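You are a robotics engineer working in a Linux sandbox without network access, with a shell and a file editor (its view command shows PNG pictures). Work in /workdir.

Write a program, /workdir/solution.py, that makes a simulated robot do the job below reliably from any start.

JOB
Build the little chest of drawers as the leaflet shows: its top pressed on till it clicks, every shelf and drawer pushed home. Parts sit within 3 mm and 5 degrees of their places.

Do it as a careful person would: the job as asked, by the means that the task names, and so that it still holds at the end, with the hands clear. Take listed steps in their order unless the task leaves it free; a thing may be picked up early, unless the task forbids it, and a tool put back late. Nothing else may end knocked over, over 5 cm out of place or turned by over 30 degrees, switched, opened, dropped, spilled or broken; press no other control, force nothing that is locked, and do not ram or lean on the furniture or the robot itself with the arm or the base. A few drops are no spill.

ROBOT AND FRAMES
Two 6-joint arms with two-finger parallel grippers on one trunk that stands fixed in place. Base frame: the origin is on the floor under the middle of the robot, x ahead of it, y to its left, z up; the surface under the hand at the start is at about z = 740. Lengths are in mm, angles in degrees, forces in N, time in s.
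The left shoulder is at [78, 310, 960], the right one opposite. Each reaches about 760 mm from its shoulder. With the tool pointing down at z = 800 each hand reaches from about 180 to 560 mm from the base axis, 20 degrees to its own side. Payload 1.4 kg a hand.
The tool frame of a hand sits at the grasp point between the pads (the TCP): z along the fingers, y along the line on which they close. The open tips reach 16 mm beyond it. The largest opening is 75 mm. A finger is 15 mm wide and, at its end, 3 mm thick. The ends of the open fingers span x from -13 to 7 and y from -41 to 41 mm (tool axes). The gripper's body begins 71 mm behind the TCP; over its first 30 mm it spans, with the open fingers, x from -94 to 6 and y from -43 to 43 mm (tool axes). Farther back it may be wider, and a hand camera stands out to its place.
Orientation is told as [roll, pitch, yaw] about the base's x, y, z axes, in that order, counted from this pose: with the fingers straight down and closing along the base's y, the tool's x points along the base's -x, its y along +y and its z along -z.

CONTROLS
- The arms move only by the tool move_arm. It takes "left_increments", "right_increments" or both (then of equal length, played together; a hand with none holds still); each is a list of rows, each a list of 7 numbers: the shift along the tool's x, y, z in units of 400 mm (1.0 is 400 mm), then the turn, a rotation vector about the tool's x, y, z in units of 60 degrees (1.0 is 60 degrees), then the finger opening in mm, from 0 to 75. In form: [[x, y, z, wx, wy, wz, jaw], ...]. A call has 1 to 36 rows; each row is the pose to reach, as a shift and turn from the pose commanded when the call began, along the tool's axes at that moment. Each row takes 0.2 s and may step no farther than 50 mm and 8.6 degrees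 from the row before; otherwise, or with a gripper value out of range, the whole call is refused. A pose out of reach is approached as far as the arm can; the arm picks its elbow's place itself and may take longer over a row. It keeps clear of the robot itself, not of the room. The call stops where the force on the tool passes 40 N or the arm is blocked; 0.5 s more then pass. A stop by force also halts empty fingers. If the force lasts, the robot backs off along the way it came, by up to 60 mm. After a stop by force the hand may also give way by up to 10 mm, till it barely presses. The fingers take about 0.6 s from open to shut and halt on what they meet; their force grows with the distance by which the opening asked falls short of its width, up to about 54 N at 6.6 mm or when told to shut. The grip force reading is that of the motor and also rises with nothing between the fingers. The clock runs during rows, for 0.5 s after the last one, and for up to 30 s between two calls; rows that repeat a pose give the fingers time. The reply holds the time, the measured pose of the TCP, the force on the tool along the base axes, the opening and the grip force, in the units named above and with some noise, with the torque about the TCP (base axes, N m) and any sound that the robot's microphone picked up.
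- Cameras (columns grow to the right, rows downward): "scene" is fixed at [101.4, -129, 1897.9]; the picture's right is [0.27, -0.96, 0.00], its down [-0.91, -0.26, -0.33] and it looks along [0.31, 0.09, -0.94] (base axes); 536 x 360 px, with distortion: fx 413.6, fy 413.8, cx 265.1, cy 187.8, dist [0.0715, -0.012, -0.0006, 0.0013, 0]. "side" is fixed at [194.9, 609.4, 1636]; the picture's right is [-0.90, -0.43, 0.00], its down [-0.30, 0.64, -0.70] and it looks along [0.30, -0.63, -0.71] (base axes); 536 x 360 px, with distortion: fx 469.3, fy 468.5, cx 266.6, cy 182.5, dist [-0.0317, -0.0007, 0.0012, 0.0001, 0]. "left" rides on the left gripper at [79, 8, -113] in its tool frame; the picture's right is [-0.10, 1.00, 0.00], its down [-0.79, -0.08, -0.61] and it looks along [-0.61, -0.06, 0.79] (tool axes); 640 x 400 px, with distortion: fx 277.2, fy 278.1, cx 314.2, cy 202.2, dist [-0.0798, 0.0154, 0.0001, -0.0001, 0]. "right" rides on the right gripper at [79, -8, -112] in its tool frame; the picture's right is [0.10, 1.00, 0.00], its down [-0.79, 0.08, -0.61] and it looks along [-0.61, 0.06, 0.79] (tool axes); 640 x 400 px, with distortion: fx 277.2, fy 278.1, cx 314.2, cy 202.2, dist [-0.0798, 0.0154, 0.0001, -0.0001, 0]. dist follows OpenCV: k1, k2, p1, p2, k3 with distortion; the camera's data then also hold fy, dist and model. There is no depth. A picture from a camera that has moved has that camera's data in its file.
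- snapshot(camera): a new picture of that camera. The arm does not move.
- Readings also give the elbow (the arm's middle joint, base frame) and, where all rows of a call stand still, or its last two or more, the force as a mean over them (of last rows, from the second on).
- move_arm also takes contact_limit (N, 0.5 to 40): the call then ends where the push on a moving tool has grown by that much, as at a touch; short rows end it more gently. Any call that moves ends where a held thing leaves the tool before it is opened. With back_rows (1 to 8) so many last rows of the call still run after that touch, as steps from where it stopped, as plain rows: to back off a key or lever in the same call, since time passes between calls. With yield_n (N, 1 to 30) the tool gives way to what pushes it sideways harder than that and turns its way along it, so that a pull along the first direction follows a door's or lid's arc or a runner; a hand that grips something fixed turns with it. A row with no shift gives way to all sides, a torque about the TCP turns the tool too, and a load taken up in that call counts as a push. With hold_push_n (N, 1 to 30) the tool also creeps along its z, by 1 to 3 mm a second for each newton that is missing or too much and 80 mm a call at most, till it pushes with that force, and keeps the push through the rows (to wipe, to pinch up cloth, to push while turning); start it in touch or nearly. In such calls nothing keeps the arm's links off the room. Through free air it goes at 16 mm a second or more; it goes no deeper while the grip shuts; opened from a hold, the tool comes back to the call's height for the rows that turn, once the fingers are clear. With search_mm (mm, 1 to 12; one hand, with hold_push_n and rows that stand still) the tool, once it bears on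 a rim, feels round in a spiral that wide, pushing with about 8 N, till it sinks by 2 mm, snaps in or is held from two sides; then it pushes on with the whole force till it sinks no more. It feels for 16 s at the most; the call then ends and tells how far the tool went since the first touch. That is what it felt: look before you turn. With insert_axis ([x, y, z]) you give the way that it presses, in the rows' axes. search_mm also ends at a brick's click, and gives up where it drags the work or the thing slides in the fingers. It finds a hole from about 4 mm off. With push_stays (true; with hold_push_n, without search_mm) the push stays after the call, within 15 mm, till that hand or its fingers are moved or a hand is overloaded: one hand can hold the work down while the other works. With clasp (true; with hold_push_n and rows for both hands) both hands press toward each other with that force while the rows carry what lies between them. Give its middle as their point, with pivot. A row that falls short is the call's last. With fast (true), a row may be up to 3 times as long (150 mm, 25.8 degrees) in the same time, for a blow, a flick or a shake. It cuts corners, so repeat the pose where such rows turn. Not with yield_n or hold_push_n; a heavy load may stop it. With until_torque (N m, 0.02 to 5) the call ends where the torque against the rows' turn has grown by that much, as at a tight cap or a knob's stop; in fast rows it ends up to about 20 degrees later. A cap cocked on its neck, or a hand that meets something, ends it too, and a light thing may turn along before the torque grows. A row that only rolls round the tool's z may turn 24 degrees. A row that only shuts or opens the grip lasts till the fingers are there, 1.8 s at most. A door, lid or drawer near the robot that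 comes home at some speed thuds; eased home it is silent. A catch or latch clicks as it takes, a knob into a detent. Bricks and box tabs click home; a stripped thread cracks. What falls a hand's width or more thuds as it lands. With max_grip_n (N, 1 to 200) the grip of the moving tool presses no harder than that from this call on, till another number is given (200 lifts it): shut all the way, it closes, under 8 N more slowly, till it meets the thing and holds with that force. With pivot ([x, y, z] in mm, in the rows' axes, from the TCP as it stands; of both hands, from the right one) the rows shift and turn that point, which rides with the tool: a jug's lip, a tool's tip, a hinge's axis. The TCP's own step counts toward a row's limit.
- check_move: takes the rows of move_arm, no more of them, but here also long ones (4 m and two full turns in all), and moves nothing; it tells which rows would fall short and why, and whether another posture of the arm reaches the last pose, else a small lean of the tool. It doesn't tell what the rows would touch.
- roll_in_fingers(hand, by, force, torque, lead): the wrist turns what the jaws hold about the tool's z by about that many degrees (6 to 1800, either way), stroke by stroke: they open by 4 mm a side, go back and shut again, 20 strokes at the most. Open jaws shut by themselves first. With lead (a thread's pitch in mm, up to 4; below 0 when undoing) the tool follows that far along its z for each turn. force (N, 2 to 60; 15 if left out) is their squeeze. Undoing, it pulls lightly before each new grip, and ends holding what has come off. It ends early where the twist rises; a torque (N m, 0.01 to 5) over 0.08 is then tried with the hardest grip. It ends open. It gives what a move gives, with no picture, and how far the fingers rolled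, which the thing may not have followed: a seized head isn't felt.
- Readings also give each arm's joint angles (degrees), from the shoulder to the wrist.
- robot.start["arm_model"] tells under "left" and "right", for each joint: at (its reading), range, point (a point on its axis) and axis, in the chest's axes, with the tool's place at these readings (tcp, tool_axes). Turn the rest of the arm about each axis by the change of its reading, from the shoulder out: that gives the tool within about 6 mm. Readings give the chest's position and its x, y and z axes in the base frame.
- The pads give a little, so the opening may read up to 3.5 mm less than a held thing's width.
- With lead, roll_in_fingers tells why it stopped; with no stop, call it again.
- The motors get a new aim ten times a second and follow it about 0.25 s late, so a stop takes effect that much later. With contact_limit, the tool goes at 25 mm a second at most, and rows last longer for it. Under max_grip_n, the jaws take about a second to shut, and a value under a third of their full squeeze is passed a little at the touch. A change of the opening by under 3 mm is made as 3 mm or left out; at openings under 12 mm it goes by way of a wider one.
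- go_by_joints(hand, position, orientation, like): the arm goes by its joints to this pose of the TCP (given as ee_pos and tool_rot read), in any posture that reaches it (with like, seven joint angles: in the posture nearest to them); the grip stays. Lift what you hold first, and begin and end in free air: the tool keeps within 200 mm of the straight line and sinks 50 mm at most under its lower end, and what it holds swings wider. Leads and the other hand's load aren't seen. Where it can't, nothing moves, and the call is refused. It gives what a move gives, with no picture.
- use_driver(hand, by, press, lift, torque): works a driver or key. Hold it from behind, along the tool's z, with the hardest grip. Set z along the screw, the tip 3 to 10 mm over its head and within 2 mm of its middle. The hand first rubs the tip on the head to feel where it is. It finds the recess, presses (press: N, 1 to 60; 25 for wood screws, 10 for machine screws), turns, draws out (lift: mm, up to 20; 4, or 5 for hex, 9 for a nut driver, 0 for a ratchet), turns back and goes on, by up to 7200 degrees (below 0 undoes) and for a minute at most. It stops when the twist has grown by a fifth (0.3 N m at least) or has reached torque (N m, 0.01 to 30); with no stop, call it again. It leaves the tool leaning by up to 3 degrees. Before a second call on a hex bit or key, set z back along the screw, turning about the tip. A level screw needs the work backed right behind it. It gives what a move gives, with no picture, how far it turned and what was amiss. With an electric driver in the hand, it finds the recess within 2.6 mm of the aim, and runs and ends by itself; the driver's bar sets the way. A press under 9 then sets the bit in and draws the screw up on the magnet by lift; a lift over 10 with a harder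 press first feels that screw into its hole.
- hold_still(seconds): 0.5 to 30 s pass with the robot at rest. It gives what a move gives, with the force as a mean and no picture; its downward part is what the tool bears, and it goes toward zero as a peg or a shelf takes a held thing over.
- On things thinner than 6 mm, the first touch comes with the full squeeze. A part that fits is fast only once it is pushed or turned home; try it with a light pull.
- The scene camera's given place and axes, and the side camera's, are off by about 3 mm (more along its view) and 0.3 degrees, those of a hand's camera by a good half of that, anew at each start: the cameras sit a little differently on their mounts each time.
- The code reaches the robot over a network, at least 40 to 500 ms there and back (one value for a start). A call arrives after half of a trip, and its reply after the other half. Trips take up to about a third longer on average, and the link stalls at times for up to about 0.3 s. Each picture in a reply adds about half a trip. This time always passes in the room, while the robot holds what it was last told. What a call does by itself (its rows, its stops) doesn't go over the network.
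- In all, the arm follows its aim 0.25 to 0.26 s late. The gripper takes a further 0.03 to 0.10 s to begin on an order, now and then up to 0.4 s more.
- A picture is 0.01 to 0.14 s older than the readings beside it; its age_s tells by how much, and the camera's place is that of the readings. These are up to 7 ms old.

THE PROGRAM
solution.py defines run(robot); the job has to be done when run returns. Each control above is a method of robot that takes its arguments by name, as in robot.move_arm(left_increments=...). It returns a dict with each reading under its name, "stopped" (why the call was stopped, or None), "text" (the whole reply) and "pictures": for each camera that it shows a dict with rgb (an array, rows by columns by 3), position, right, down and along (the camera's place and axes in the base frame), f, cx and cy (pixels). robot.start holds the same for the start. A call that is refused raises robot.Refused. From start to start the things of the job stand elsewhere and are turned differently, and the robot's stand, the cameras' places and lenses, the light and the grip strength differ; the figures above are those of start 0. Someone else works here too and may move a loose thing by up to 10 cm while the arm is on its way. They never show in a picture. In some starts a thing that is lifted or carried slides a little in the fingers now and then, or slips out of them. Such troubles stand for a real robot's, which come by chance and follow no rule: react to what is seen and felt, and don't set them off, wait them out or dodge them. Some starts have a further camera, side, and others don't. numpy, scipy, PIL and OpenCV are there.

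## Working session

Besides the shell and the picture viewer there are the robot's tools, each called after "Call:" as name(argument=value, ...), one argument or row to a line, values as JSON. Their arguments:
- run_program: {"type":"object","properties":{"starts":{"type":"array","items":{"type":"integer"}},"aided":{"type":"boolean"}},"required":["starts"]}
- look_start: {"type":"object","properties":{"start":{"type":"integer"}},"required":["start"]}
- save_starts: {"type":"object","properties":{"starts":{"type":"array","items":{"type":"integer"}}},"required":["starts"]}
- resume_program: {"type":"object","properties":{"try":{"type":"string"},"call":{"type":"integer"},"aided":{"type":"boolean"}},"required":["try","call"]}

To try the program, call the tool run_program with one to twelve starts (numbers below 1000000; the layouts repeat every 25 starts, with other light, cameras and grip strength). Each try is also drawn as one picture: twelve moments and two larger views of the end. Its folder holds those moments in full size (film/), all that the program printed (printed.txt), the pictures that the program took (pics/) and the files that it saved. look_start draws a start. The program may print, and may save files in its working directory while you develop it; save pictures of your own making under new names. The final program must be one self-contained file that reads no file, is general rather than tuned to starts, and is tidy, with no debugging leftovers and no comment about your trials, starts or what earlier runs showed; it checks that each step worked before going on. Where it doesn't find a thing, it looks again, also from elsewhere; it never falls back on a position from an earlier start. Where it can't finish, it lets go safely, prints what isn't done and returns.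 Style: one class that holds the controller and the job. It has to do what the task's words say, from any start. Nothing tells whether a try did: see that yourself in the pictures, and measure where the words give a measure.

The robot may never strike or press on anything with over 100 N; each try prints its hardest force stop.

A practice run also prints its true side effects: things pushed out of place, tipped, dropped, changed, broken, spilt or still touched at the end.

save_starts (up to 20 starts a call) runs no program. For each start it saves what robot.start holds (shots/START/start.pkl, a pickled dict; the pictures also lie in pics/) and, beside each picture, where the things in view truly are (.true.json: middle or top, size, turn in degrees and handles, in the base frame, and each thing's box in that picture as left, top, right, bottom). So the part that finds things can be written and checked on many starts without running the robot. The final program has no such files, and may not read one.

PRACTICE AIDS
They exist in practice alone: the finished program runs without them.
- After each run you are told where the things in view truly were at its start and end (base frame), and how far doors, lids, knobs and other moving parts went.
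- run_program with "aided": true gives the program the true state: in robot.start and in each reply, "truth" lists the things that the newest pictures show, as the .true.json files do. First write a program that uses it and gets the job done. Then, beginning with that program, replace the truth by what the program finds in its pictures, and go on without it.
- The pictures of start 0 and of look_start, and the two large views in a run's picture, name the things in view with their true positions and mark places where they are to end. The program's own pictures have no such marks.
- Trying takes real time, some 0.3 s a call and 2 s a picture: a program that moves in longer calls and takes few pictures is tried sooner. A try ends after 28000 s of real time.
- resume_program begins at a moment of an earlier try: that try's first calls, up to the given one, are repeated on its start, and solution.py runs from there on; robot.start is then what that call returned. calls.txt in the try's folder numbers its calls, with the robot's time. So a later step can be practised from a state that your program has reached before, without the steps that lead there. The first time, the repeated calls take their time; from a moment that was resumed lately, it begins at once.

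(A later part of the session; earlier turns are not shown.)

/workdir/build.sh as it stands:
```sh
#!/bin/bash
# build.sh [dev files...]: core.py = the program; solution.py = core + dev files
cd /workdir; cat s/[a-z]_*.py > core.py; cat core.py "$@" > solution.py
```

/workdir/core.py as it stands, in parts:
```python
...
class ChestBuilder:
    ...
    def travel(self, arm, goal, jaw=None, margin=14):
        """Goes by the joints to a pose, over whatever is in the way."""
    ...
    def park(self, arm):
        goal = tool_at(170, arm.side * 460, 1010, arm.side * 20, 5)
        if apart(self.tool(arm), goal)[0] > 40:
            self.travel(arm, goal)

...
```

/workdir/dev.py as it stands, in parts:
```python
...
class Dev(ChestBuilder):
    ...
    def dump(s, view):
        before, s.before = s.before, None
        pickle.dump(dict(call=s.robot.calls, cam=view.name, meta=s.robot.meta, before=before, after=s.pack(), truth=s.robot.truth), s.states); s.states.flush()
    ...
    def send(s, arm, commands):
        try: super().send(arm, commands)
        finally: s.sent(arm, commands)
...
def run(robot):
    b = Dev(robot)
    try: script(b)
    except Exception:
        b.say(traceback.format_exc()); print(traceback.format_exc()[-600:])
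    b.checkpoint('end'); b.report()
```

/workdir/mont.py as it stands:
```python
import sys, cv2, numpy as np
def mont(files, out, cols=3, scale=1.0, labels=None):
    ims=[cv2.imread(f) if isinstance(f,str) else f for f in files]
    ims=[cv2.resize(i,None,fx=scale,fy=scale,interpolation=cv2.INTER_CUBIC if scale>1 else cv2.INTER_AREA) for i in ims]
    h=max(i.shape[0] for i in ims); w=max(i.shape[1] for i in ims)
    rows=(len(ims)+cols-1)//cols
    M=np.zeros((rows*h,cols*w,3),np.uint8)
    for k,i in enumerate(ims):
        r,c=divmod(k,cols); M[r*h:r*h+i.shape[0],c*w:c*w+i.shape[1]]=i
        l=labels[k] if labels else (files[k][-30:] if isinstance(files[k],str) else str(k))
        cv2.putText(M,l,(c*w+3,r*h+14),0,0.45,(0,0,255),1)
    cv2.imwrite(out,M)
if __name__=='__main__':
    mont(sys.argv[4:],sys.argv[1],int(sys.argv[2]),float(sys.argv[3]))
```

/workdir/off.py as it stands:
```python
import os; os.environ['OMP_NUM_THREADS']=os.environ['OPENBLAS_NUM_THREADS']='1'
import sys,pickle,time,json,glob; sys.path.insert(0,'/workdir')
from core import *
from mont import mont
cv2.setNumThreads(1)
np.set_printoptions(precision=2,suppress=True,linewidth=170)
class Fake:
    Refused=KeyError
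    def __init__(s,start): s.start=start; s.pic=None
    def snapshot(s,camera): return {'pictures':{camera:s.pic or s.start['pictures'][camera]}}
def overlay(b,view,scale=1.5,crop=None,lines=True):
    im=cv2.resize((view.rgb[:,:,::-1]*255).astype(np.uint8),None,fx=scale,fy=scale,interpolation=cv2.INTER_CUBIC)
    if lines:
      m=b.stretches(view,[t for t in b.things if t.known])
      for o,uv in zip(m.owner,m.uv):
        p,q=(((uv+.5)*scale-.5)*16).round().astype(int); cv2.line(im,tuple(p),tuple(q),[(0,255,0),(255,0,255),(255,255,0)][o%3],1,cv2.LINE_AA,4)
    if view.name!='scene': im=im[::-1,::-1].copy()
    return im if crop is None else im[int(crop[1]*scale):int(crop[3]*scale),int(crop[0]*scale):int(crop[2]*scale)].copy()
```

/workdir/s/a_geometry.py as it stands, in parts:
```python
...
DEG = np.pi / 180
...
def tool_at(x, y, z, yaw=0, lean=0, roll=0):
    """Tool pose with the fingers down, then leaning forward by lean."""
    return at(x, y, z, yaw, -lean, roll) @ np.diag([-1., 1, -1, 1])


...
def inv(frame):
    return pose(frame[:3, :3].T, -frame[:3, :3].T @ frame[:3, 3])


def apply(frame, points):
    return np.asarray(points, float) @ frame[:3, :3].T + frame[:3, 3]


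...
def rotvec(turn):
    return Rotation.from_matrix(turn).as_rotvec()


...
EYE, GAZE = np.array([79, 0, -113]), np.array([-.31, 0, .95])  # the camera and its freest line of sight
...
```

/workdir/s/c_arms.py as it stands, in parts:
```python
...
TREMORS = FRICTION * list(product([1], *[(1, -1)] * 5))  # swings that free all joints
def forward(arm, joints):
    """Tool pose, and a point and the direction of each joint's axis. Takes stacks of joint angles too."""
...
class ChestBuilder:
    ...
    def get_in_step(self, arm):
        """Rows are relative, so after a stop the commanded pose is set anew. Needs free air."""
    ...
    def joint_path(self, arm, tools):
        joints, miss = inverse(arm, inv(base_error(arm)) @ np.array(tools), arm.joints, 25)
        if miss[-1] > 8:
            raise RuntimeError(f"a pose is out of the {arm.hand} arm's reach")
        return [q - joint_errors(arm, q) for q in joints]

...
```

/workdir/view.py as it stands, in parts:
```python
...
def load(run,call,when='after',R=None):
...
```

```bash
cd /workdir && sed -i 's/; print(traceback.format_exc()\[-600:\])/; print(traceback.format_exc().splitlines()[-1])/' dev.py && cat > tmp/tr.py <<'E'
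import sys,glob,re,collections,numpy as np
np.set_printoptions(precision=1,suppress=True,linewidth=170)
D=collections.defaultdict(list)
for f in sorted(glob.glob(f'runs/{sys.argv[1]}*/log.txt')):
    for l in open(f):
        m=re.match(r'\[(\d+)\] TRIAL (\w+) (\d) (\d) (\d+) (\[.*?\]) (\[.*?\]) (\[.*?\])',l)
        if m: D[m[2],m[3]].append((f.split('start')[1].split('/')[0],int(m[1]),int(m[4]),int(m[5]),*map(eval,m.groups()[5:])))
for k in sorted(D):
    R=D[k]; ok=[r for r in R if r[2]]
    print(k,'%d/%d'%(len(ok),len(R)),'calls %.1f'%np.mean([r[3] for r in R]),'pre',np.mean([r[4] for r in R],0),np.std([r[4] for r in R],0),'post ok',*([np.mean([r[5] for r in ok],0),np.std([r[5] for r in ok],0)] if ok else []))
    if len(sys.argv)>2 and k[0][0] in sys.argv[2]:
        for r in R:
            if not r[2]: print('    ',r[0],r[1],r[4],r[5],r[6])
E
python tmp/tr.py 016 UBS; grep -h -E "TOP|PRESS" runs/016*/log.txt | cut -c1-100
```

```text
('B0', '0') 6/12 calls 8.2 pre [ 0.1  0.3 -0.3] [0.9 1.1 1.2] post ok [ 0.2 -0.1  2.5] [0.2 1.1 1.9]
     0 470 [-0.7, -0.9, -1.5] [8.0, 12.2, 22.2] [2.4, -1.9, -0.3]
     1 330 [-0.3, -0.9, -0.7] [4.5, 14.5, 22.2] [3.5, -1.5, 0.4]
     2 359 [-0.2, 0.7, -1.5] [8.6, 12.6, 21.2] [2.6, -1.7, 0.4]
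     2 406 [0.8, 0.8, -0.3] [8.0, 12.8, 21.0] [2.6, -1.7, 0.5]
     3 381 [-0.0, -0.6, -1.8] [6.2, 13.5, 22.1] [3.0, -1.9, 0.6]
     5 385 [-0.2, 0.5, -1.2] [2.5, 13.3, 21.4] [3.0, -0.9, 0.6]
('B0', '1') 5/23 calls 5.8 pre [0.3 0.3 0.3] [0.4 0.7 0.8] post ok [0.1 0.7 2.8] [0.2 0.9 2.4]
     0 604 [0.2, 0.8, -1.2] [2.9, -3.5, -0.0] [-1.2, 1.1, 1.4]
     1 341 [0.7, 0.6, 0.7] [6.2, 13.9, 22.1] [3.4, -1.6, 0.2]
     1 375 [0.0, -0.4, -0.0] [2.5, 12.0, 22.1] [3.0, -1.1, 0.5]
     2 366 [-0.2, 1.2, -0.3] [2.8, 13.3, 20.9] [3.0, -1.2, 1.0]
     2 413 [0.8, 0.4, -0.3] [8.8, 13.3, 20.8] [3.0, -1.9, 0.3]
     2 468 [-0.6, -0.1, -1.4] [2.5, 11.4, 20.9] [2.6, -1.1, 0.8]
     2 505 [-0.4, 0.9, 1.1] [7.0, 11.3, 21.4] [2.5, -1.3, 0.4]
     2 527 [0.7, -0.2, 0.1] [2.6, 11.8, 20.7] [2.7, -1.2, 0.6]
     2 565 [0.2, 1.8, 0.8] [2.7, 10.7, 20.9] [2.3, -1.1, 0.7]
     3 347 [0.8, 0.5, -0.3] [2.7, 12.3, 22.3] [3.0, -1.3, 0.8]
     5 404 [-0.1, -0.8, 0.7] [2.1, 12.1, 21.6] [2.8, -0.7, 0.4]
     5 461 [0.7, -0.5, 0.3] [2.2, 10.6, 21.4] [2.6, -0.9, 0.2]
     5 520 [0.7, -0.4, 0.2] [2.8, 14.3, 21.9] [3.0, -1.2, 0.6]
     5 535 [0.8, -0.7, 1.5] [3.7, 13.9, 21.7] [3.1, -1.9, 1.5]
     5 554 [0.7, -0.0, 0.5] [2.3, 12.3, 21.9] [2.8, -1.1, 0.3]
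     5 577 [0.4, 0.9, 1.2] [4.0, 13.1, 21.8] [2.9, -1.9, 1.3]
     6 322 [-0.2, 1.2, 1.0] [2.5, 11.7, 22.5] [3.0, -0.7, 0.9]
     6 373 [-0.1, 0.1, 2.1] [2.4, 11.8, 22.8] [3.0, -0.6, 0.7]
('B1', '0') 7/12 calls 10.4 pre [-0.1 -0.1  0.1] [0.6 0.8 1.2] post ok [ 0.4 -0.3  0.9] [0.3 0.4 1.3]
     2 377 [0.5, 0.5, -0.4] [3.7, 1.8, 1.8] [1.0, 0.0, -0.4]
     2 429 [-0.0, 1.1, 1.4] [4.3, 0.8, -1.5] [0.5, 0.3, -1.0]
     3 363 [-0.5, -1.3, -1.3] [8.2, 14.9, 22.4] [3.1, -2.3, 0.5]
     5 424 [0.4, -0.4, 0.3] [1.8, 13.9, 21.9] [2.9, -1.3, 0.4]
     5 485 [0.5, 1.0, 1.3] [3.3, 12.3, 21.6] [3.0, -1.5, 0.5]
('B1', '1') 6/25 calls 7.8 pre [ 0.1  0.1 -0.1] [0.6 0.7 1.1] post ok [0.2 0.5 1.6] [0.3 0.7 1. ]
     0 515 [0.8, -0.1, 0.4] [3.4, 1.8, 3.4] [0.6, -0.1, -0.8]
     0 597 [-0.2, 0.4, 0.6] [3.1, 11.7, 21.6] [2.8, -1.5, 0.8]
     0 624 [-0.3, -0.1, -1.2] [3.4, 13.4, 20.9] [2.7, -1.3, 0.7]
     1 361 [-0.3, 0.7, -0.6] [2.8, 15.2, 22.0] [3.3, -1.4, 0.6]
     1 395 [0.6, 0.6, 1.8] [2.7, 12.1, 22.0] [3.1, -1.2, 0.4]
     1 403 [0.7, -0.9, -1.6] [2.4, 11.8, 22.4] [2.7, -1.3, 0.4]
     2 399 [0.5, 0.5, -0.5] [4.3, 12.3, 21.1] [2.4, -1.5, 0.4]
     2 449 [0.9, -0.2, -1.0] [4.3, 13.2, 21.2] [2.4, -1.3, 0.8]
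     2 461 [0.6, 0.9, 1.0] [0.5, 11.6, 21.6] [2.1, -1.4, 3.3]
     2 494 [0.3, 1.2, -0.6] [4.3, 1.5, 3.0] [0.9, -0.0, -0.9]
     2 517 [-0.8, -0.3, -0.7] [4.6, 13.0, 21.0] [2.4, -1.6, 0.6]
     2 539 [-0.9, 0.3, -1.1] [6.6, 12.1, 20.9] [2.3, -1.7, 0.6]
     3 408 [-0.8, 1.0, -0.9] [1.9, 6.5, 21.5] [2.3, -1.0, 0.4]
     5 432 [0.9, 0.6, 1.1] [1.5, 13.5, 21.6] [3.0, -1.3, 0.8]
     5 493 [0.2, -1.5, 0.8] [3.4, 0.9, 2.8] [1.1, -0.4, -0.2]
     5 513 [-0.9, 0.2, -0.6] [2.0, 7.7, 21.3] [2.4, -1.1, 0.4]
     5 528 [0.7, -1.2, 0.5] [3.1, -0.7, 1.3] [0.2, 0.0, -0.3]
     5 547 [-0.8, -0.2, 2.0] [2.8, 13.9, 21.7] [3.1, -1.2, 0.3]
     5 570 [-0.0, -1.4, 0.2] [3.4, 0.3, 2.8] [0.1, -0.4, 0.1]
('S0', '0') 1/2 calls 16.5 pre [-0.7 -0.8 -0.8] [0.6 0.8 0.1] post ok [-0.9  0.2  0.5] [0. 0. 0.]
     6 488 [-1.2, -1.7, -0.9] [-18.9, 1.2, -0.9] [-0.5, -2.5, 0.8]
('S0', '1') 2/2 calls 4.5 pre [-0.1 -0.6 -0.2] [0.1 0.1 0.2] post ok [0.8 0.1 0.2] [0.2 0.  0.2]
('S1', '0') 2/2 calls 5.0 pre [ 1.1 -0.6  0.8] [0.6 0.  0.2] post ok [1.5 0.5 0.1] [0.2 0.  0.1]
('S1', '1') 3/4 calls 5.0 pre [ 0.3 -0.3  0.4] [0.6 0.7 0.6] post ok [2.6 0.5 0.1] [1.1 0.1 0.1]
     3 559 [0.3, 0.5, 0.3] [-17.4, 1.7, -6.6] [-0.1, -1.1, 0.7]
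('S2', '0') 1/2 calls 8.0 pre [-0.5 -0.  -0.5] [0.8 0.2 0.4] post ok [0.4 0.5 0.2] [0. 0. 0.]
     6 528 [0.3, -0.3, -0.1] [-20.3, -2.2, -12.5] [-0.9, 4.1, -0.6]
('S2', '1') 3/3 calls 4.3 pre [ 0.3 -0.4  0.1] [0.6 0.2 0.5] post ok [0.8 0.3 0. ] [0.4 0.1 0.1]
('U0', '0') 3/18 calls 5.7 pre [-0.3 -0.5 -0.3] [0.7 0.6 0.9] post ok [-0.2 -0.2  3.5] [0.1 0.3 0.6]
     0 336 [-0.6, -0.4, -0.7] [1.4, -0.7, 8.5] [-0.0, -0.4, -0.2]
     1 140 [1.2, 0.3, 0.2] [1.0, -0.8, 8.7] [-0.1, -0.6, -0.1]
     1 241 [0.5, -0.0, -0.3] [5.7, 3.0, 12.7] [0.4, -1.2, -0.2]
     2 82 [0.7, -1.1, 1.7] [0.9, -1.1, 8.1] [-0.3, -0.7, -1.0]
     2 180 [-1.5, -0.5, -1.5] [0.4, -1.1, 8.1] [-0.0, -0.5, -0.2]
     2 261 [-0.3, -0.8, -0.6] [3.9, 1.9, 12.1] [0.4, -1.2, -0.1]
     3 81 [-0.6, 0.7, 0.9] [6.7, 2.4, 13.0] [0.0, -2.0, 0.1]
     3 148 [-1.5, -0.2, -0.5] [0.5, -0.0, 8.2] [0.1, -0.6, -0.1]
     3 218 [-0.4, -1.2, 0.1] [0.9, -0.5, 7.4] [0.1, -0.6, -0.1]
     5 89 [-0.6, -1.2, -0.3] [0.7, -0.2, 8.7] [-0.2, -0.3, -0.3]
     5 192 [-1.2, -0.7, -1.5] [1.0, -0.6, 9.0] [-0.3, -0.7, -0.2]
     5 303 [0.2, 0.0, -1.7] [1.3, -1.4, 8.3] [-0.1, -0.7, -0.3]
     6 82 [-0.7, -0.4, 0.6] [1.4, 0.4, 8.6] [-0.3, -0.5, 0.4]
     6 153 [-0.0, -1.2, 0.0] [6.3, 3.6, 13.0] [0.4, -1.5, 0.1]
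     6 222 [-0.0, 0.3, -1.3] [6.5, 4.4, 13.2] [1.2, -1.8, 0.3]
('U0', '1') 1/18 calls 7.8 pre [-0.5 -0.   0. ] [0.8 0.6 0.8] post ok [-0.3  0.   4.6] [0. 0. 0.]
     0 101 [-1.3, -0.4, 0.4] [1.3, -0.3, 9.8] [-0.6, -0.8, -0.4]
     0 217 [0.1, 0.4, 1.5] [1.5, 0.5, 8.6] [-0.1, -0.9, 0.6]
     0 350 [0.6, -0.4, 1.8] [1.5, -0.5, 8.4] [-0.2, -0.7, -0.1]
     1 94 [-0.6, 0.1, -0.7] [2.1, 0.7, 10.6] [-0.7, -1.0, 0.0]
     1 151 [-0.2, 0.4, -0.5] [4.1, 1.3, 12.1] [0.3, -1.2, 0.1]
     1 255 [-0.7, 0.2, -1.0] [4.6, 3.0, 12.6] [0.3, -1.2, -0.0]
     2 97 [-1.1, -1.0, -0.6] [0.8, -1.0, 8.7] [-0.5, -0.4, -0.1]
     2 194 [-1.3, -0.6, 0.2] [3.5, 0.6, 11.1] [0.2, -1.5, -0.1]
     2 268 [0.8, 0.6, 0.2] [3.4, 2.2, 12.1] [0.4, -1.5, -0.0]
     3 162 [-1.2, -0.8, 0.2] [1.9, 0.6, 10.9] [0.2, -0.9, -0.0]
     3 229 [-0.5, 0.0, -0.0] [0.4, -0.3, 7.5] [0.1, -0.7, 0.0]
     5 99 [-0.8, 0.7, -0.8] [3.4, 1.9, 11.5] [0.2, -1.2, 0.1]
     5 203 [1.4, -0.6, 1.4] [6.1, 3.8, 12.8] [0.7, -1.4, -0.1]
     5 313 [-1.2, 0.1, -0.2] [2.0, 2.9, 12.5] [0.2, -1.0, 0.4]
     6 92 [-0.0, 1.4, 0.2] [1.1, 0.4, 8.6] [-0.0, -0.4, 0.0]
     6 163 [-0.9, 0.6, -0.5] [0.8, -0.4, 9.2] [0.7, -0.4, -0.4]
     6 232 [-0.7, -0.1, -1.0] [1.5, 0.8, 9.4] [0.2, -0.7, -0.0]
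('U1', '0') 10/18 calls 8.1 pre [-0.6  0.1 -0.1] [0.6 0.6 0.7] post ok [-0.6 -0.4 -0.3] [0.4 0.5 2.4]
     0 228 [-0.9, -1.0, -1.2] [11.8, 2.8, 13.2] [0.6, -2.3, 0.0]
     0 366 [-1.4, -0.6, -0.8] [7.8, 1.8, 12.9] [0.5, -1.7, -0.1]
     1 104 [0.0, 0.3, 0.7] [3.7, 0.1, 8.9] [-0.1, -1.0, -0.1]
     1 274 [-0.6, 0.9, 0.1] [10.0, 4.0, 12.9] [0.9, -1.6, 0.0]
     2 115 [-0.3, 0.6, -0.5] [9.1, -1.5, 11.1] [-0.6, -2.3, 0.0]
     2 204 [-1.8, 0.0, -1.1] [9.7, 1.9, 12.8] [0.5, -2.0, 0.0]
     5 332 [-1.7, -0.0, -1.2] [10.5, 4.4, 13.0] [0.9, -2.1, -0.1]
     6 250 [0.1, 0.6, -0.8] [8.4, 3.9, 12.9] [0.9, -1.7, 0.2]
('U1', '1') 22/74 calls 5.8 pre [-0.4  0.1 -0.2] [0.8 0.6 1. ] post ok [-0.5 -0.5 -0. ] [0.5 0.5 3.2]
     0 122 [-0.4, 1.0, -0.7] [1.5, 1.1, 11.1] [-0.1, -0.8, -0.2]
     0 140 [-1.9, -0.2, -0.4] [1.0, -0.9, 9.1] [-0.9, -1.1, -1.0]
     0 147 [1.1, 0.9, 1.5] [0.7, -1.0, 9.0] [-0.4, -1.1, -1.2]
     0 170 [0.9, 0.4, -0.7] [-0.1, -1.1, 8.2] [-0.7, -0.5, -0.8]
     0 177 [0.3, -0.3, 1.1] [0.8, -0.5, 9.6] [-0.6, -1.1, -0.6]
     0 243 [-0.1, 0.8, -0.2] [1.8, -0.5, 10.1] [-0.2, -0.8, -0.1]
     0 253 [-0.2, -0.1, 0.2] [1.7, -0.2, 9.6] [0.1, -0.7, -0.0]
     0 271 [-1.0, 0.7, -0.1] [7.6, -0.1, 11.7] [-0.6, -1.6, 1.0]
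     0 286 [-1.1, 0.2, -0.5] [2.5, 0.7, 10.9] [0.4, -1.1, 0.2]
     0 297 [-0.9, -0.2, 1.6] [2.0, -0.4, 9.5] [-0.2, -1.2, -0.1]
     0 304 [-0.5, -0.6, 0.7] [1.2, -0.8, 8.1] [-0.2, -0.6, -0.2]
     0 373 [-0.4, 0.6, 2.5] [1.0, -0.5, 8.6] [-0.2, -0.7, -0.1]
     0 380 [-0.7, -0.9, -1.4] [1.3, 0.2, 9.8] [0.0, -0.5, 0.1]
     0 387 [-1.4, -0.5, -1.8] [8.3, 0.7, 11.4] [0.3, -1.8, -0.0]
     0 404 [0.2, 0.2, -0.1] [8.7, 1.1, 11.7] [0.4, -1.6, 0.1]
     0 418 [-0.3, -0.1, -0.2] [1.9, -0.2, 9.9] [0.0, -0.9, -0.0]
     1 111 [-0.5, 1.2, -1.0] [7.3, 3.1, 13.3] [0.5, -2.0, -0.5]
     1 175 [-0.4, 0.7, -1.5] [1.6, 0.5, 10.3] [-0.5, -0.6, -0.2]
     1 182 [-0.5, -0.1, -1.3] [1.3, 0.2, 9.7] [-0.5, -0.7, -0.0]
     1 189 [0.1, -0.1, 0.4] [10.5, 2.9, 12.8] [0.5, -1.9, -0.2]
     1 200 [0.1, -0.4, -1.2] [10.1, 3.5, 13.0] [0.5, -1.9, 0.1]
     1 285 [-0.7, -0.2, -1.7] [8.6, 3.8, 13.1] [0.7, -1.9, 0.1]
     2 136 [-1.0, -0.7, -0.6] [9.4, 1.3, 11.8] [-0.0, -2.1, 0.3]
     2 143 [-1.3, -0.7, -0.4] [0.4, -0.5, 8.6] [-0.4, -0.5, -0.5]
     2 221 [-1.4, -0.0, -1.6] [1.4, -2.3, 10.3] [-0.3, -0.7, -0.3]
     2 286 [-0.6, -0.1, -0.3] [1.3, -1.0, 8.4] [-0.1, -0.6, -0.3]
     2 302 [-0.3, 0.9, -0.6] [1.4, -1.0, 7.7] [-0.2, -1.0, -0.1]
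     3 119 [-1.3, -0.0, -0.8] [0.4, 0.0, 8.5] [-0.8, -0.6, -0.0]
     3 182 [-1.2, -0.1, -1.7] [-0.1, -0.2, 7.8] [-0.0, -0.1, 0.0]
     3 189 [-1.2, 0.9, 0.6] [0.6, 0.3, 8.9] [0.2, -0.4, 0.0]
     3 246 [0.2, 0.9, 0.1] [1.0, 0.4, 9.0] [0.2, -0.5, 0.0]
     3 260 [-0.6, 0.5, -1.2] [1.6, 1.0, 10.9] [0.2, -0.7, 0.1]
     3 274 [-0.9, 0.5, -0.6] [8.9, 2.5, 13.3] [0.8, -2.2, -0.1]
     3 281 [-0.3, 1.3, 0.7] [0.3, -0.9, 8.5] [0.1, -0.3, -0.1]
     3 291 [-0.4, -1.3, -1.1] [0.3, -0.3, 8.7] [0.0, -0.4, -0.1]
     3 298 [0.3, 1.0, 1.6] [0.3, -0.6, 7.5] [-0.1, -0.5, -0.0]
     5 148 [0.6, 0.9, 1.1] [0.4, 0.1, 8.2] [-0.2, -0.9, -0.4]
     5 155 [-1.2, -0.6, -0.2] [10.9, 0.3, 11.5] [0.1, -1.9, 0.1]
     5 162 [1.2, -0.2, 0.9] [9.5, 1.4, 11.4] [0.2, -2.1, 0.0]
     5 221 [-1.5, -0.1, -0.9] [0.6, -0.8, 8.7] [-0.6, -0.7, -0.3]
     5 228 [-0.9, -0.1, -0.8] [1.3, -0.5, 9.5] [-0.1, -0.7, -0.2]
     5 238 [-0.8, 0.1, 0.1] [1.2, -0.8, 9.9] [-0.3, -0.6, -0.1]
     5 253 [0.9, 1.1, 0.9] [1.0, -0.2, 9.8] [-0.3, -0.4, 0.0]
     5 263 [-0.1, -0.8, 0.0] [9.0, 2.5, 13.0] [0.7, -2.0, 0.1]
     5 270 [-1.5, 0.6, -1.2] [1.8, 0.3, 10.8] [-0.0, -0.8, 0.2]
     5 339 [0.7, 0.0, -1.1] [8.3, 2.7, 13.0] [0.9, -1.9, -0.1]
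     6 106 [-0.7, 0.4, -0.4] [11.8, 2.1, 11.7] [0.3, -1.8, 0.1]
     6 113 [0.2, 1.3, 0.2] [0.2, 0.5, 8.2] [0.3, -0.7, -0.2]
     6 120 [-1.9, -0.5, 0.6] [0.8, 0.7, 9.6] [0.1, -0.6, -0.5]
     6 184 [0.1, 0.7, 0.2] [-0.2, 0.2, 8.8] [-1.1, -0.0, -0.2]
     6 260 [0.4, 0.9, 0.1] [0.9, 0.9, 9.3] [-0.0, -0.3, 0.0]
     6 267 [-0.5, -0.7, -0.5] [0.5, 0.6, 8.7] [-0.1, -0.5, -0.1]
[664] TOP [0.7, 0.6, 1.4]
[667] PRESS 12 [0.8, 0.1, 1.0] 
[670] PRESS 15 [0.8, 0.1, 1.1] 
[673] PRESS 18 [0.8, 0.6, 1.0] 
[676] PRESS 21 [0.9, 0.4, 1.3] 
[679] PRESS 24 [1.2, 0.2, -0.3] heard: snap
[434] TOP [-0.0, 0.2, 3.9]
[437] PRESS 12 [0.2, -0.0, 1.6] 
[440] PRESS 15 [0.6, 0.0, 1.3] 
[441] STOPPED right stopped in row 11 (right hand): the arm was blocked; the commanded pose is now t
[442] PRESS 18 [0.1, 0.3, 1.4] 
[443] STOPPED right stopped in row 12 (right hand): the arm was blocked; the commanded pose is now t
[444] PRESS 21 [0.1, 0.4, 1.2] 
[445] STOPPED right stopped in row 13 (right hand): the arm was blocked; the commanded pose is now t
[446] PRESS 24 [0.0, -0.1, 0.1] heard: snap
[439] TOP [1.9, 3.5, 13.4]
[452] TOP [-0.0, -0.1, 1.4]
[455] PRESS 12 [0.1, -0.1, 1.3] 
[458] PRESS 15 [0.3, -0.1, 1.1] 
[461] PRESS 18 [0.4, -0.1, 1.2] 
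[462] STOPPED right stopped in row 12 (right hand): the arm was blocked; the commanded pose is now t
[463] PRESS 21 [0.2, 0.0, 1.4] 
[464] STOPPED right stopped in row 13 (right hand): the arm was blocked; the commanded pose is now t
[465] PRESS 24 [-0.0, -0.3, 0.3] heard: snap
[596] STOPPED left stopped in row 3 (left hand): the force on the tool passed its limit at 40 N (the
[424] TOP [0.1, -0.4, 1.7]
[427] PRESS 12 [0.4, -0.5, 1.9] 
[430] PRESS 15 [0.1, -0.5, 2.1] 
[433] PRESS 18 [0.4, -0.2, 1.6] 
[436] PRESS 21 [-0.1, -0.5, 0.5] heard: snap
```

```bash
cd /workdir && for s in 0 1 3 6; do echo "== $s"; sed -n '/CHECKPOINT top/,/CHECKPOINT end/p' runs/016_start$s/log.txt | grep -E "grip|jaw|STOPPED|search|CHECKPOINT|TEXT" | cut -c1-150 | head -16; done; sed -n '/CHECKPOINT top/,/CHECKPOINT end/p' runs/016_start1/log.txt | head -12 | cut -c1-200
```

```text
== 0
[683] CHECKPOINT top real 775 wait 690 cpu 64
[684] grip l shelf1 [-53.0, 0.0, 10.0] [0.5, 0.0, -0.8] 1.25
[687] TEXT ["left hand out of reach, approached as far as the arm can: row 1 (row 1: the arm would meet the robot's body; short by 6.0 mm and 1.0 degr
[689] TEXT ["left hand out of reach, approached as far as the arm can: row 5 (row 5: the arm would meet the robot's body; short by 4.0 mm and 2.0 degr
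[691] jaw l 0 0.00 37.20
[692] jaw l 74 74.20 0.00
[693] TEXT ["left hand out of reach, approached as far as the arm can: row 3 (row 3: the arm would meet the robot's body; short by 12.0 mm and 0.0 deg
[693] grip l shelf1 [-53.0, 0.0, 10.0] [0.5, 0.0, -0.8] 1.38
[694] TEXT ["left hand out of reach, approached as far as the arm can: row 1 (row 1: the arm would meet the robot's body; short by 10.0 mm and 1.0 deg
[696] TEXT ["left hand out of reach, approached as far as the arm can: row 1 (row 1: the arm would meet the robot's body; short by 40.0 mm and 3.0 deg
[698] TEXT ["left hand out of reach, approached as far as the arm can: row 1 (row 1: the arm would meet the robot's body; short by 33.0 mm and 1.0 deg
[699] TEXT ["left hand out of reach, approached as far as the arm can: row 1 (row 1: the arm would meet the robot's body; short by 45.0 mm and 1.0 deg
[700] jaw l 0 0.00 41.20
[701] jaw l 74 73.90 0.00
[702] TEXT ["left hand out of reach, approached as far as the arm can: row 1 (row 1: the arm would meet the robot's body; short by 41.0 mm and 1.0 deg
[702] grip l shelf1 [-53.0, 0.0, 10.0] [0.5, 0.0, -0.8] 1.46
== 1
[450] CHECKPOINT top real 557 wait 487 cpu 45
[451] TEXT ['stops so far: 3']
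[452] grip l shelf3 [-53.0, 0.0, 10.0] [0.5, 0.0, -0.8] 1.67
[453] TEXT ['stops so far: 3']
[455] TEXT ["left hand out of reach, approached as far as the arm can: row 2 (row 2: the arm would meet the robot's body; short by 3.0 mm and 2.0 degr
[457] TEXT ["left hand out of reach, approached as far as the arm can: row 4 (row 4: the arm would meet the robot's body; short by 6.0 mm and 1.0 degr
[458] TEXT ["left hand out of reach, approached as far as the arm can: row 2 (row 2: the arm would meet the robot's body; short by 8.0 mm and 0.0 degr
[459] TEXT ['stops so far: 3']
[459] jaw l 0 0.00 45.20
[460] TEXT ['stops so far: 3']
[460] jaw l 74 74.50 0.00
[461] TEXT ["left hand out of reach, approached as far as the arm can: row 1 (row 1: the arm would meet the robot's body; short by 44.0 mm and 1.0 deg
[461] grip l shelf3 [-53.0, 0.0, 10.0] [0.5, 0.0, -0.8] 1.40
[462] TEXT ["left hand out of reach, approached as far as the arm can: row 2 (row 2: the arm would meet the robot's body; short by 36.0 mm and 1.0 deg
[464] TEXT ["left hand out of reach, approached as far as the arm can: row 2 (row 2: the arm would meet the robot's body; short by 4.0 mm and 2.0 degr
[466] TEXT ["left hand out of reach, approached as far as the arm can: row 5 (row 5: the arm would meet the robot's body; short by 13.0 mm and 2.0 deg
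== 3
[469] CHECKPOINT top real 560 wait 494 cpu 45
[470] TEXT ['stops so far: 2']
[471] grip l shelf2 [-53.0, 0.0, 10.0] [0.5, 0.0, -0.8] 1.44
[472] TEXT ['stops so far: 2']
[474] TEXT ["left hand out of reach, approached as far as the arm can: row 3 (row 3: the arm would meet the robot's body; short by 11.0 mm and 2.0 deg
[476] TEXT ["left hand out of reach, approached as far as the arm can: row 4 (row 4: the arm would meet the robot's body; short by 4.0 mm and 1.0 degr
[477] TEXT ['stops so far: 2']
[478] TEXT ['stops so far: 2']
[478] jaw l 0 0.00 35.00
[479] TEXT ['stops so far: 2']
[479] jaw l 74 74.40 0.10
[480] TEXT ["left hand out of reach, approached as far as the arm can: row 3 (row 3: the arm would meet the robot's body; short by 23.0 mm and 0.0 deg
[480] grip l shelf2 [-53.0, 0.0, 10.0] [0.5, 0.0, -0.8] 0.57
[481] TEXT ['stops so far: 2']
[483] TEXT ["left hand out of reach, approached as far as the arm can: row 7 (row 7: the arm would meet the robot's body; short by 5.0 mm and 3.0 degr
[485] TEXT ['stops so far: 2']
== 6
[440] CHECKPOINT top real 526 wait 456 cpu 45
[441] grip l shelf3 [-53.0, 0.0, 10.0] [0.5, 0.0, -0.8] 1.67
[444] TEXT ["left hand out of reach, approached as far as the arm can: row 1 (row 1: the arm would meet the robot's body; short by 6.0 mm and 1.0 degr
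[446] TEXT ["left hand out of reach, approached as far as the arm can: row 5 (row 5: the arm would meet the robot's body; short by 4.0 mm and 3.0 degr
[448] jaw l 0 0.00 35.20
[449] jaw l 74 74.30 0.00
[450] TEXT ["left hand out of reach, approached as far as the arm can: row 3 (row 3: the arm would meet the robot's body; short by 23.0 mm and 0.0 deg
[450] grip l shelf3 [-53.0, 0.0, 10.0] [0.5, 0.0, -0.8] 1.40
[453] TEXT ["left hand out of reach, approached as far as the arm can: row 7 (row 7: the arm would meet the robot's body; short by 5.0 mm and 3.0 degr
[457] jaw l 0 58.70 51.00
[550] jaw l 72 71.60 0.00
[553] CHECKPOINT shelfin real 651 wait 574 cpu 53
[553] grip l shelf2 [-53.0, 0.0, 10.0] [0.5, 0.0, -0.8] 0.49
[556] TEXT ["left hand out of reach, approached as far as the arm can: row 4 (row 4: the arm would meet the robot's body; short by 20.0 mm and 2.0 deg
[558] TEXT ["left hand out of reach, approached as far as the arm can: row 4 (row 4: the arm would meet the robot's body; short by 4.0 mm and 1.0 degr
[559] TEXT ["left hand out of reach, approached as far as the arm can: row 9 (row 9: the arm would meet the robot's body; short by 20.0 mm and 3.0 deg
[450] CHECKPOINT top real 557 wait 487 cpu 45
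[451] TEXT ['stops so far: 3']
[452] grip l shelf3 [-53.0, 0.0, 10.0] [0.5, 0.0, -0.8] 1.67
[453] TEXT ['stops so far: 3']
[454] look l  cam moved 0.6 0.21 board:114/67 plint:39/71 top:66/57 right:35/78 divid:43/63 left:18/42 back:7/81 shelf0:37/71 shelf1:58/64 shelf2:43/61 shelf3:43/74 lost: 0.1s
[455] TEXT ["left hand out of reach, approached as far as the arm can: row 2 (row 2: the arm would meet the robot's body; short by 3.0 mm and 2.0 degrees)", 'stops so far: 3']
[455] settle l 1 err [-21.4, 9.6, 19.8] [0.4, 1.6, 1.4]
[456] look l  cam moved 0.4 0.07 board:109/71 plint:34/64 top:64/61 right:20/81 divid:46/64 left:20/39 back:7/85 shelf0:33/72 shelf1:58/65 shelf2:36/60 shelf3:43/63 lost: 0.1s
[457] TEXT ["left hand out of reach, approached as far as the arm can: row 4 (row 4: the arm would meet the robot's body; short by 6.0 mm and 1.0 degrees)", 'stops so far: 3']
[458] TEXT ["left hand out of reach, approached as far as the arm can: row 2 (row 2: the arm would meet the robot's body; short by 8.0 mm and 0.0 degrees)", 'stops so far: 3']
[458] settle l 2 err [-62.9, 16.1, 80.7] [1.0, 1.4, 2.4]
[459] TEXT ['stops so far: 3']
```

```bash
cd /workdir && cat > tmp/t_mv.py <<'E'
from view import *
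def moves(run):
    f=open(f'runs/{run}/moves.pkl','rb'); M=[]
    while True:
        try: M.append(pickle.load(f))
        except EOFError: return M
if __name__=='__main__':
  b,v,s=load('016_start1',454); arm=b.left; print(arm.limits/DEG, arm.lines[0,:3,0])
  for m in moves('016_start1'):
    if 452<m['call']<462:
        T,P,A=forward(arm,m['q']); print(m['call'],m['q']/DEG,m['cmd']/DEG,T[:3,3].round(),'wrist',P[3].round(),P[4].round(),'cam',apply(T,EYE).round())
  print([m['text'] for m in moves('016_start1') if m['call']==455][0])
E
python tmp/t_mv.py
```

```text
[[-148.  -88.    2.  -88.    2. -118.]
 [ 173.  118.  175.   88.  178.  118.]] [ 60.  300.  919.1]
453 [ -0.72 -18.09 161.7    2.78  90.98  -0.94] [  0.52 -17.21 161.88   0.95  91.61   0.68] [288. 306. 825.] wrist [ 192.  302. 1049.] [ 266.  303. 1010.] cam [160. 304. 875.]
455 [ -1.81 -15.89 161.54   2.13  90.8   -1.28] [  0.53  -5.03 161.19 -10.08  91.    -0.06] [286. 311. 819.] wrist [ 195.  304. 1046.] [ 268.  307. 1004.] cam [159. 307. 872.]
457 [ -2.47 -15.86 161.55   1.77  90.89  -1.75] [  1.03   8.63 159.54 -22.29  90.9    0.33] [287. 314. 819.] wrist [ 195.  306. 1045.] [ 268.  309. 1004.] cam [160. 309. 872.]
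458 [ -3.9  -31.96 160.18  19.42  90.8   -2.53] [  1.69   9.22 158.91 -22.86  90.87   0.93] [261. 318. 853.] wrist [ 170.  307. 1080.] [ 242.  312. 1038.] cam [134. 311. 906.]
459 [ -4.19 -32.01 159.87  19.57  90.83  -2.78] [  1.69   9.22 158.91 -22.86  90.87   0.93] [262. 319. 855.] wrist [ 170.  308. 1081.] [ 243.  313. 1040.] cam [135. 312. 908.]
460 [ -3.97 -32.1  159.91  19.5   91.19  -2.84] [  1.69   9.22 158.91 -22.86  90.87   0.93] [262. 320. 855.] wrist [ 170.  308. 1081.] [ 243.  313. 1040.] cam [135. 312. 908.]
461 [ -3.97 -32.11 159.89  19.53  91.19  -2.84] [ -1.49 -46.13 150.47  41.05  91.93  -0.36] [262. 320. 855.] wrist [ 170.  308. 1081.] [ 243.  313. 1040.] cam [135. 312. 908.]
clock: 929.3
left_ee_pos: [286.2, 310.5, 818.8]
left_tool_rot: [1.6, -32.2, 0.3]
left_ft_force: [-3.3, -1.4, 1.8]
left_ft_torque: [0.0, 0.11, 0.06]
left_finger_gap: 75.0
left_grip_force: 0.1
left_joint angles: [-1.8, -16.0, 0.0, 161.6, 2.1, 90.8, -1.2]
left_elbow: [7.0, 297.9, 1213.9]
left hand out of reach, approached as far as the arm can: row 2 (row 2: the arm would meet the robot's body; short by 3.0 mm and 2.0 degrees)
right_ee_pos: [161.4, -455.4, 1018.5]
right_tool_rot: [-3.1, -6.2, -19.8]
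right_ft_force: [0.7, 0.2, 0.6]
right_ft_torque: [-0.01, -0.01, 0.0]
right_finger_gap: 39.5
right_grip_force: 0.1
right_joint angles: [-50.3, -16.5, 0.0, 109.1, 80.4, 89.5, -30.4]
right_elbow: [25.1, -258.0, 1212.9]
left joints allow a turn about the tool's z of: [120.0, -120.0]
chest position: [-0.1, 0.1, 960.0]
chest axes: [[1.0, 0.0, 0.0], [0.0, 1.0, 0.0], [0.0, 0.0, 1.0]]
stops so far: 3
```

```bash
cd /workdir && cp x.py tmp/x_trials.py && cat > x.py <<'E'
def script(b):
    arm=b.left
    for a in b.arms: b.get_in_step(a); b.park(a)
    out=[]
    goal=tool_at(556,-5,980,-45,50); b.travel(arm,goal); q=b.joint_path(arm,[goal])[0]
    for rep in range(2):
      for pat in (12,21):
        for A in (.8,1.1,1.4,1.7,2.1,2.6,3.2):
            for ph in (1,-1):
                b.send(arm,[q+TREMORS[pat]*A*ph*(-1)**(k+1) for k in range(8)]+[q]); out.append((pat,A,ph,arm.joints-q))
    pickle.dump(out,open('trem.pkl','wb'))
    b.travel(arm,tool_at(400,250,1000,0,20)); res=[]
    for y in (0,100,200,300,400):
      for z in (770,820,900,1000):
        for yaw,lean in ((0,0),(0,20),(0,35),(0,50),(-45,20),(-45,35),(-45,50),(-90,20),(-90,45),(60,20)):
            P=[tool_at(x,y,z,yaw,lean) for x in range(440,90,-10)]
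            rows=[np.r_[s[:3,3]/400,rotvec(s[:3,:3])/DEG/60,75].tolist() for s in inv(arm.commanded)@np.array(P)]
            try: r=b.robot.r.check_move(left_increments=rows)
            except Exception as e: r={'text':'EXC '+str(e)}
            res.append((y,z,yaw,lean,r['text']))
    pickle.dump(res,open('body.pkl','wb'))
E
./build.sh dev.py x.py
```

```text
(no output)
```

Call:
run_program(
  starts=[0],
)

```text
start 0: the program ran to its end; ended at 169 s after 262 calls; force stops 0; side effects: none; picture: runs/017_start0/film.png
truly, at the start (base frame, mm): chest side middle [556.0, 228.0, 833.0], turned -90.0 degrees; chest divider middle [550.0, 184.0, 833.0], turned -90.0 degrees; chest side middle [556.0, 140.0, 833.0], turned -90.0 degrees; chest back panel middle [550.0, 267.0, 820.0], turned 0.0 degrees; chest shelf middle [375.0, 250.0, 761.0], turned -90.0 degrees; chest shelf middle [375.0, 164.0, 761.0], turned -90.0 degrees; chest shelf middle [375.0, 78.0, 761.0], turned -90.0 degrees; chest shelf middle [375.0, -8.0, 761.0], turned -90.0 degrees; blue screw drawer middle [439.0, -551.0, 768.0], turned 160.0 degrees; blue screw drawer middle [542.0, -310.0, 768.0], turned -90.0 degrees; yellow screw drawer middle [381.0, -281.0, 768.0], turned -16.0 degrees; yellow screw drawer middle [552.0, -557.0, 768.0], turned -156.0 degrees; red screw drawer middle [543.0, -395.0, 768.0], turned -90.0 degrees; red screw drawer middle [383.0, -395.0, 768.0], turned -90.0 degrees; chest top middle [545.0, 27.0, 771.0], turned 0.0 degrees; hinge box middle [360.0, -785.0, 748.0], turned -6.0 degrees
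truly, at the end (base frame, mm): chest side middle [556.0, 228.0, 833.0], turned -90.0 degrees; chest divider middle [550.0, 184.0, 833.0], turned -90.0 degrees; chest side middle [556.0, 140.0, 833.0], turned -90.0 degrees; chest back panel middle [550.0, 267.0, 820.0], turned 0.0 degrees; chest shelf middle [375.0, 250.0, 761.0], turned -90.0 degrees; chest shelf middle [375.0, 164.0, 761.0], turned -90.0 degrees; chest shelf middle [375.0, 78.0, 761.0], turned -90.0 degrees; chest shelf middle [375.0, -8.0, 761.0], turned -90.0 degrees; blue screw drawer middle [439.0, -551.0, 768.0], turned 160.0 degrees; blue screw drawer middle [542.0, -310.0, 768.0], turned -90.0 degrees; yellow screw drawer middle [381.0, -281.0, 768.0], turned -16.0 degrees; yellow screw drawer middle [552.0, -557.0, 768.0], turned -156.0 degrees; red screw drawer middle [543.0, -395.0, 768.0], turned -90.0 degrees; red screw drawer middle [383.0, -395.0, 768.0], turned -90.0 degrees; chest top middle [545.0, 27.0, 771.0], turned 0.0 degrees; chest parts board middle [465.0, -150.0, 755.0], turned -90.0 degrees
```

```bash
cd /workdir && cat > tmp/t_b.py <<'E'
from off import *
import re
O=pickle.load(open('runs/017_start0/trem.pkl','rb'))
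for pat in (12,21):
    for A in (.8,1.1,1.4,1.7,2.1,2.6,3.2):
        p=np.array([o[3] for o in O if o[:3]==(pat,A,1)]); m=np.array([o[3] for o in O if o[:3]==(pat,A,-1)])
        print(pat,A,'amp/fric',(p-m).mean(0)/2/TREMORS[pat],'mean deg',(p+m).mean(0)/2/DEG)
B=pickle.load(open('runs/017_start0/body.pkl','rb')); print(B[122][:4],B[122][4][:900])
E
python tmp/t_b.py
```

```text
12 0.8 amp/fric [ 0.02 -0.06 -0.17  0.48  0.02  0.17] mean deg [ 0.03  0.05  0.01 -0.1  -0.06  0.11]
12 1.1 amp/fric [-0.13  0.03  0.24 -0.02 -0.1  -0.02] mean deg [ 0.03  0.22 -0.16  0.15 -0.01  0.02]
12 1.4 amp/fric [-0.15 -0.    0.17 -0.07  0.08  0.06] mean deg [ 0.05  0.14  0.28 -0.19  0.05  0.05]
12 1.7 amp/fric [0.07 0.15 0.44 0.13 0.05 0.11] mean deg [ 0.01  0.17 -0.24  0.18  0.09  0.08]
12 2.1 amp/fric [ 0.05  0.05 -0.09  0.78  0.55  0.22] mean deg [ 0.    0.22 -0.02  0.04  0.1   0.15]
12 2.6 amp/fric [ 0.24  0.01 -0.11  0.94  0.5   0.71] mean deg [ 0.07  0.34 -0.45  0.27  0.04  0.04]
12 3.2 amp/fric [0.15 0.33 0.43 0.57 0.39 0.42] mean deg [-0.1   0.25  0.15 -0.04 -0.2  -0.06]
21 0.8 amp/fric [ 0.01 -0.01  0.06  0.02 -0.17 -0.11] mean deg [-0.02  0.08 -0.02  0.12 -0.03  0.03]
21 1.1 amp/fric [ 0.18 -0.01  0.08  0.21  0.1  -0.16] mean deg [ 0.04  0.04  0.28 -0.23  0.09  0.09]
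21 1.4 amp/fric [0.12 0.07 0.23 0.23 0.23 0.4 ] mean deg [ 0.04  0.11 -0.03  0.06  0.1  -0.05]
21 1.7 amp/fric [-0.15 -0.04  0.03  0.39 -0.08  0.48] mean deg [-0.03  0.24 -0.2   0.05 -0.05  0.09]
21 2.1 amp/fric [0.01 0.3  0.38 0.14 0.4  0.53] mean deg [-0.01  0.16  0.27 -0.02  0.01 -0.01]
21 2.6 amp/fric [-0.13  0.08 -0.28 -0.13  0.14  0.72] mean deg [ 0.05  0.15  0.28 -0.09 -0.01  0.06]
21 3.2 amp/fric [0.   0.47 0.57 0.23 0.67 0.46] mean deg [-0.04 -0.1   0.47 -0.18 -0.05 -0.  ]
(300, 770, 0, 35) left hand would fall short: row 14, 15, 16, 17, 18, 19, 20, 21, 22, 23, 24, 25, 26, 27, 28, 29, 30, 31, 32, 33, 34, 35 (row 14: the arm would meet the robot's body; short by 8.0 mm and 0.0 degrees; no clear posture reaches the last pose from here)
```

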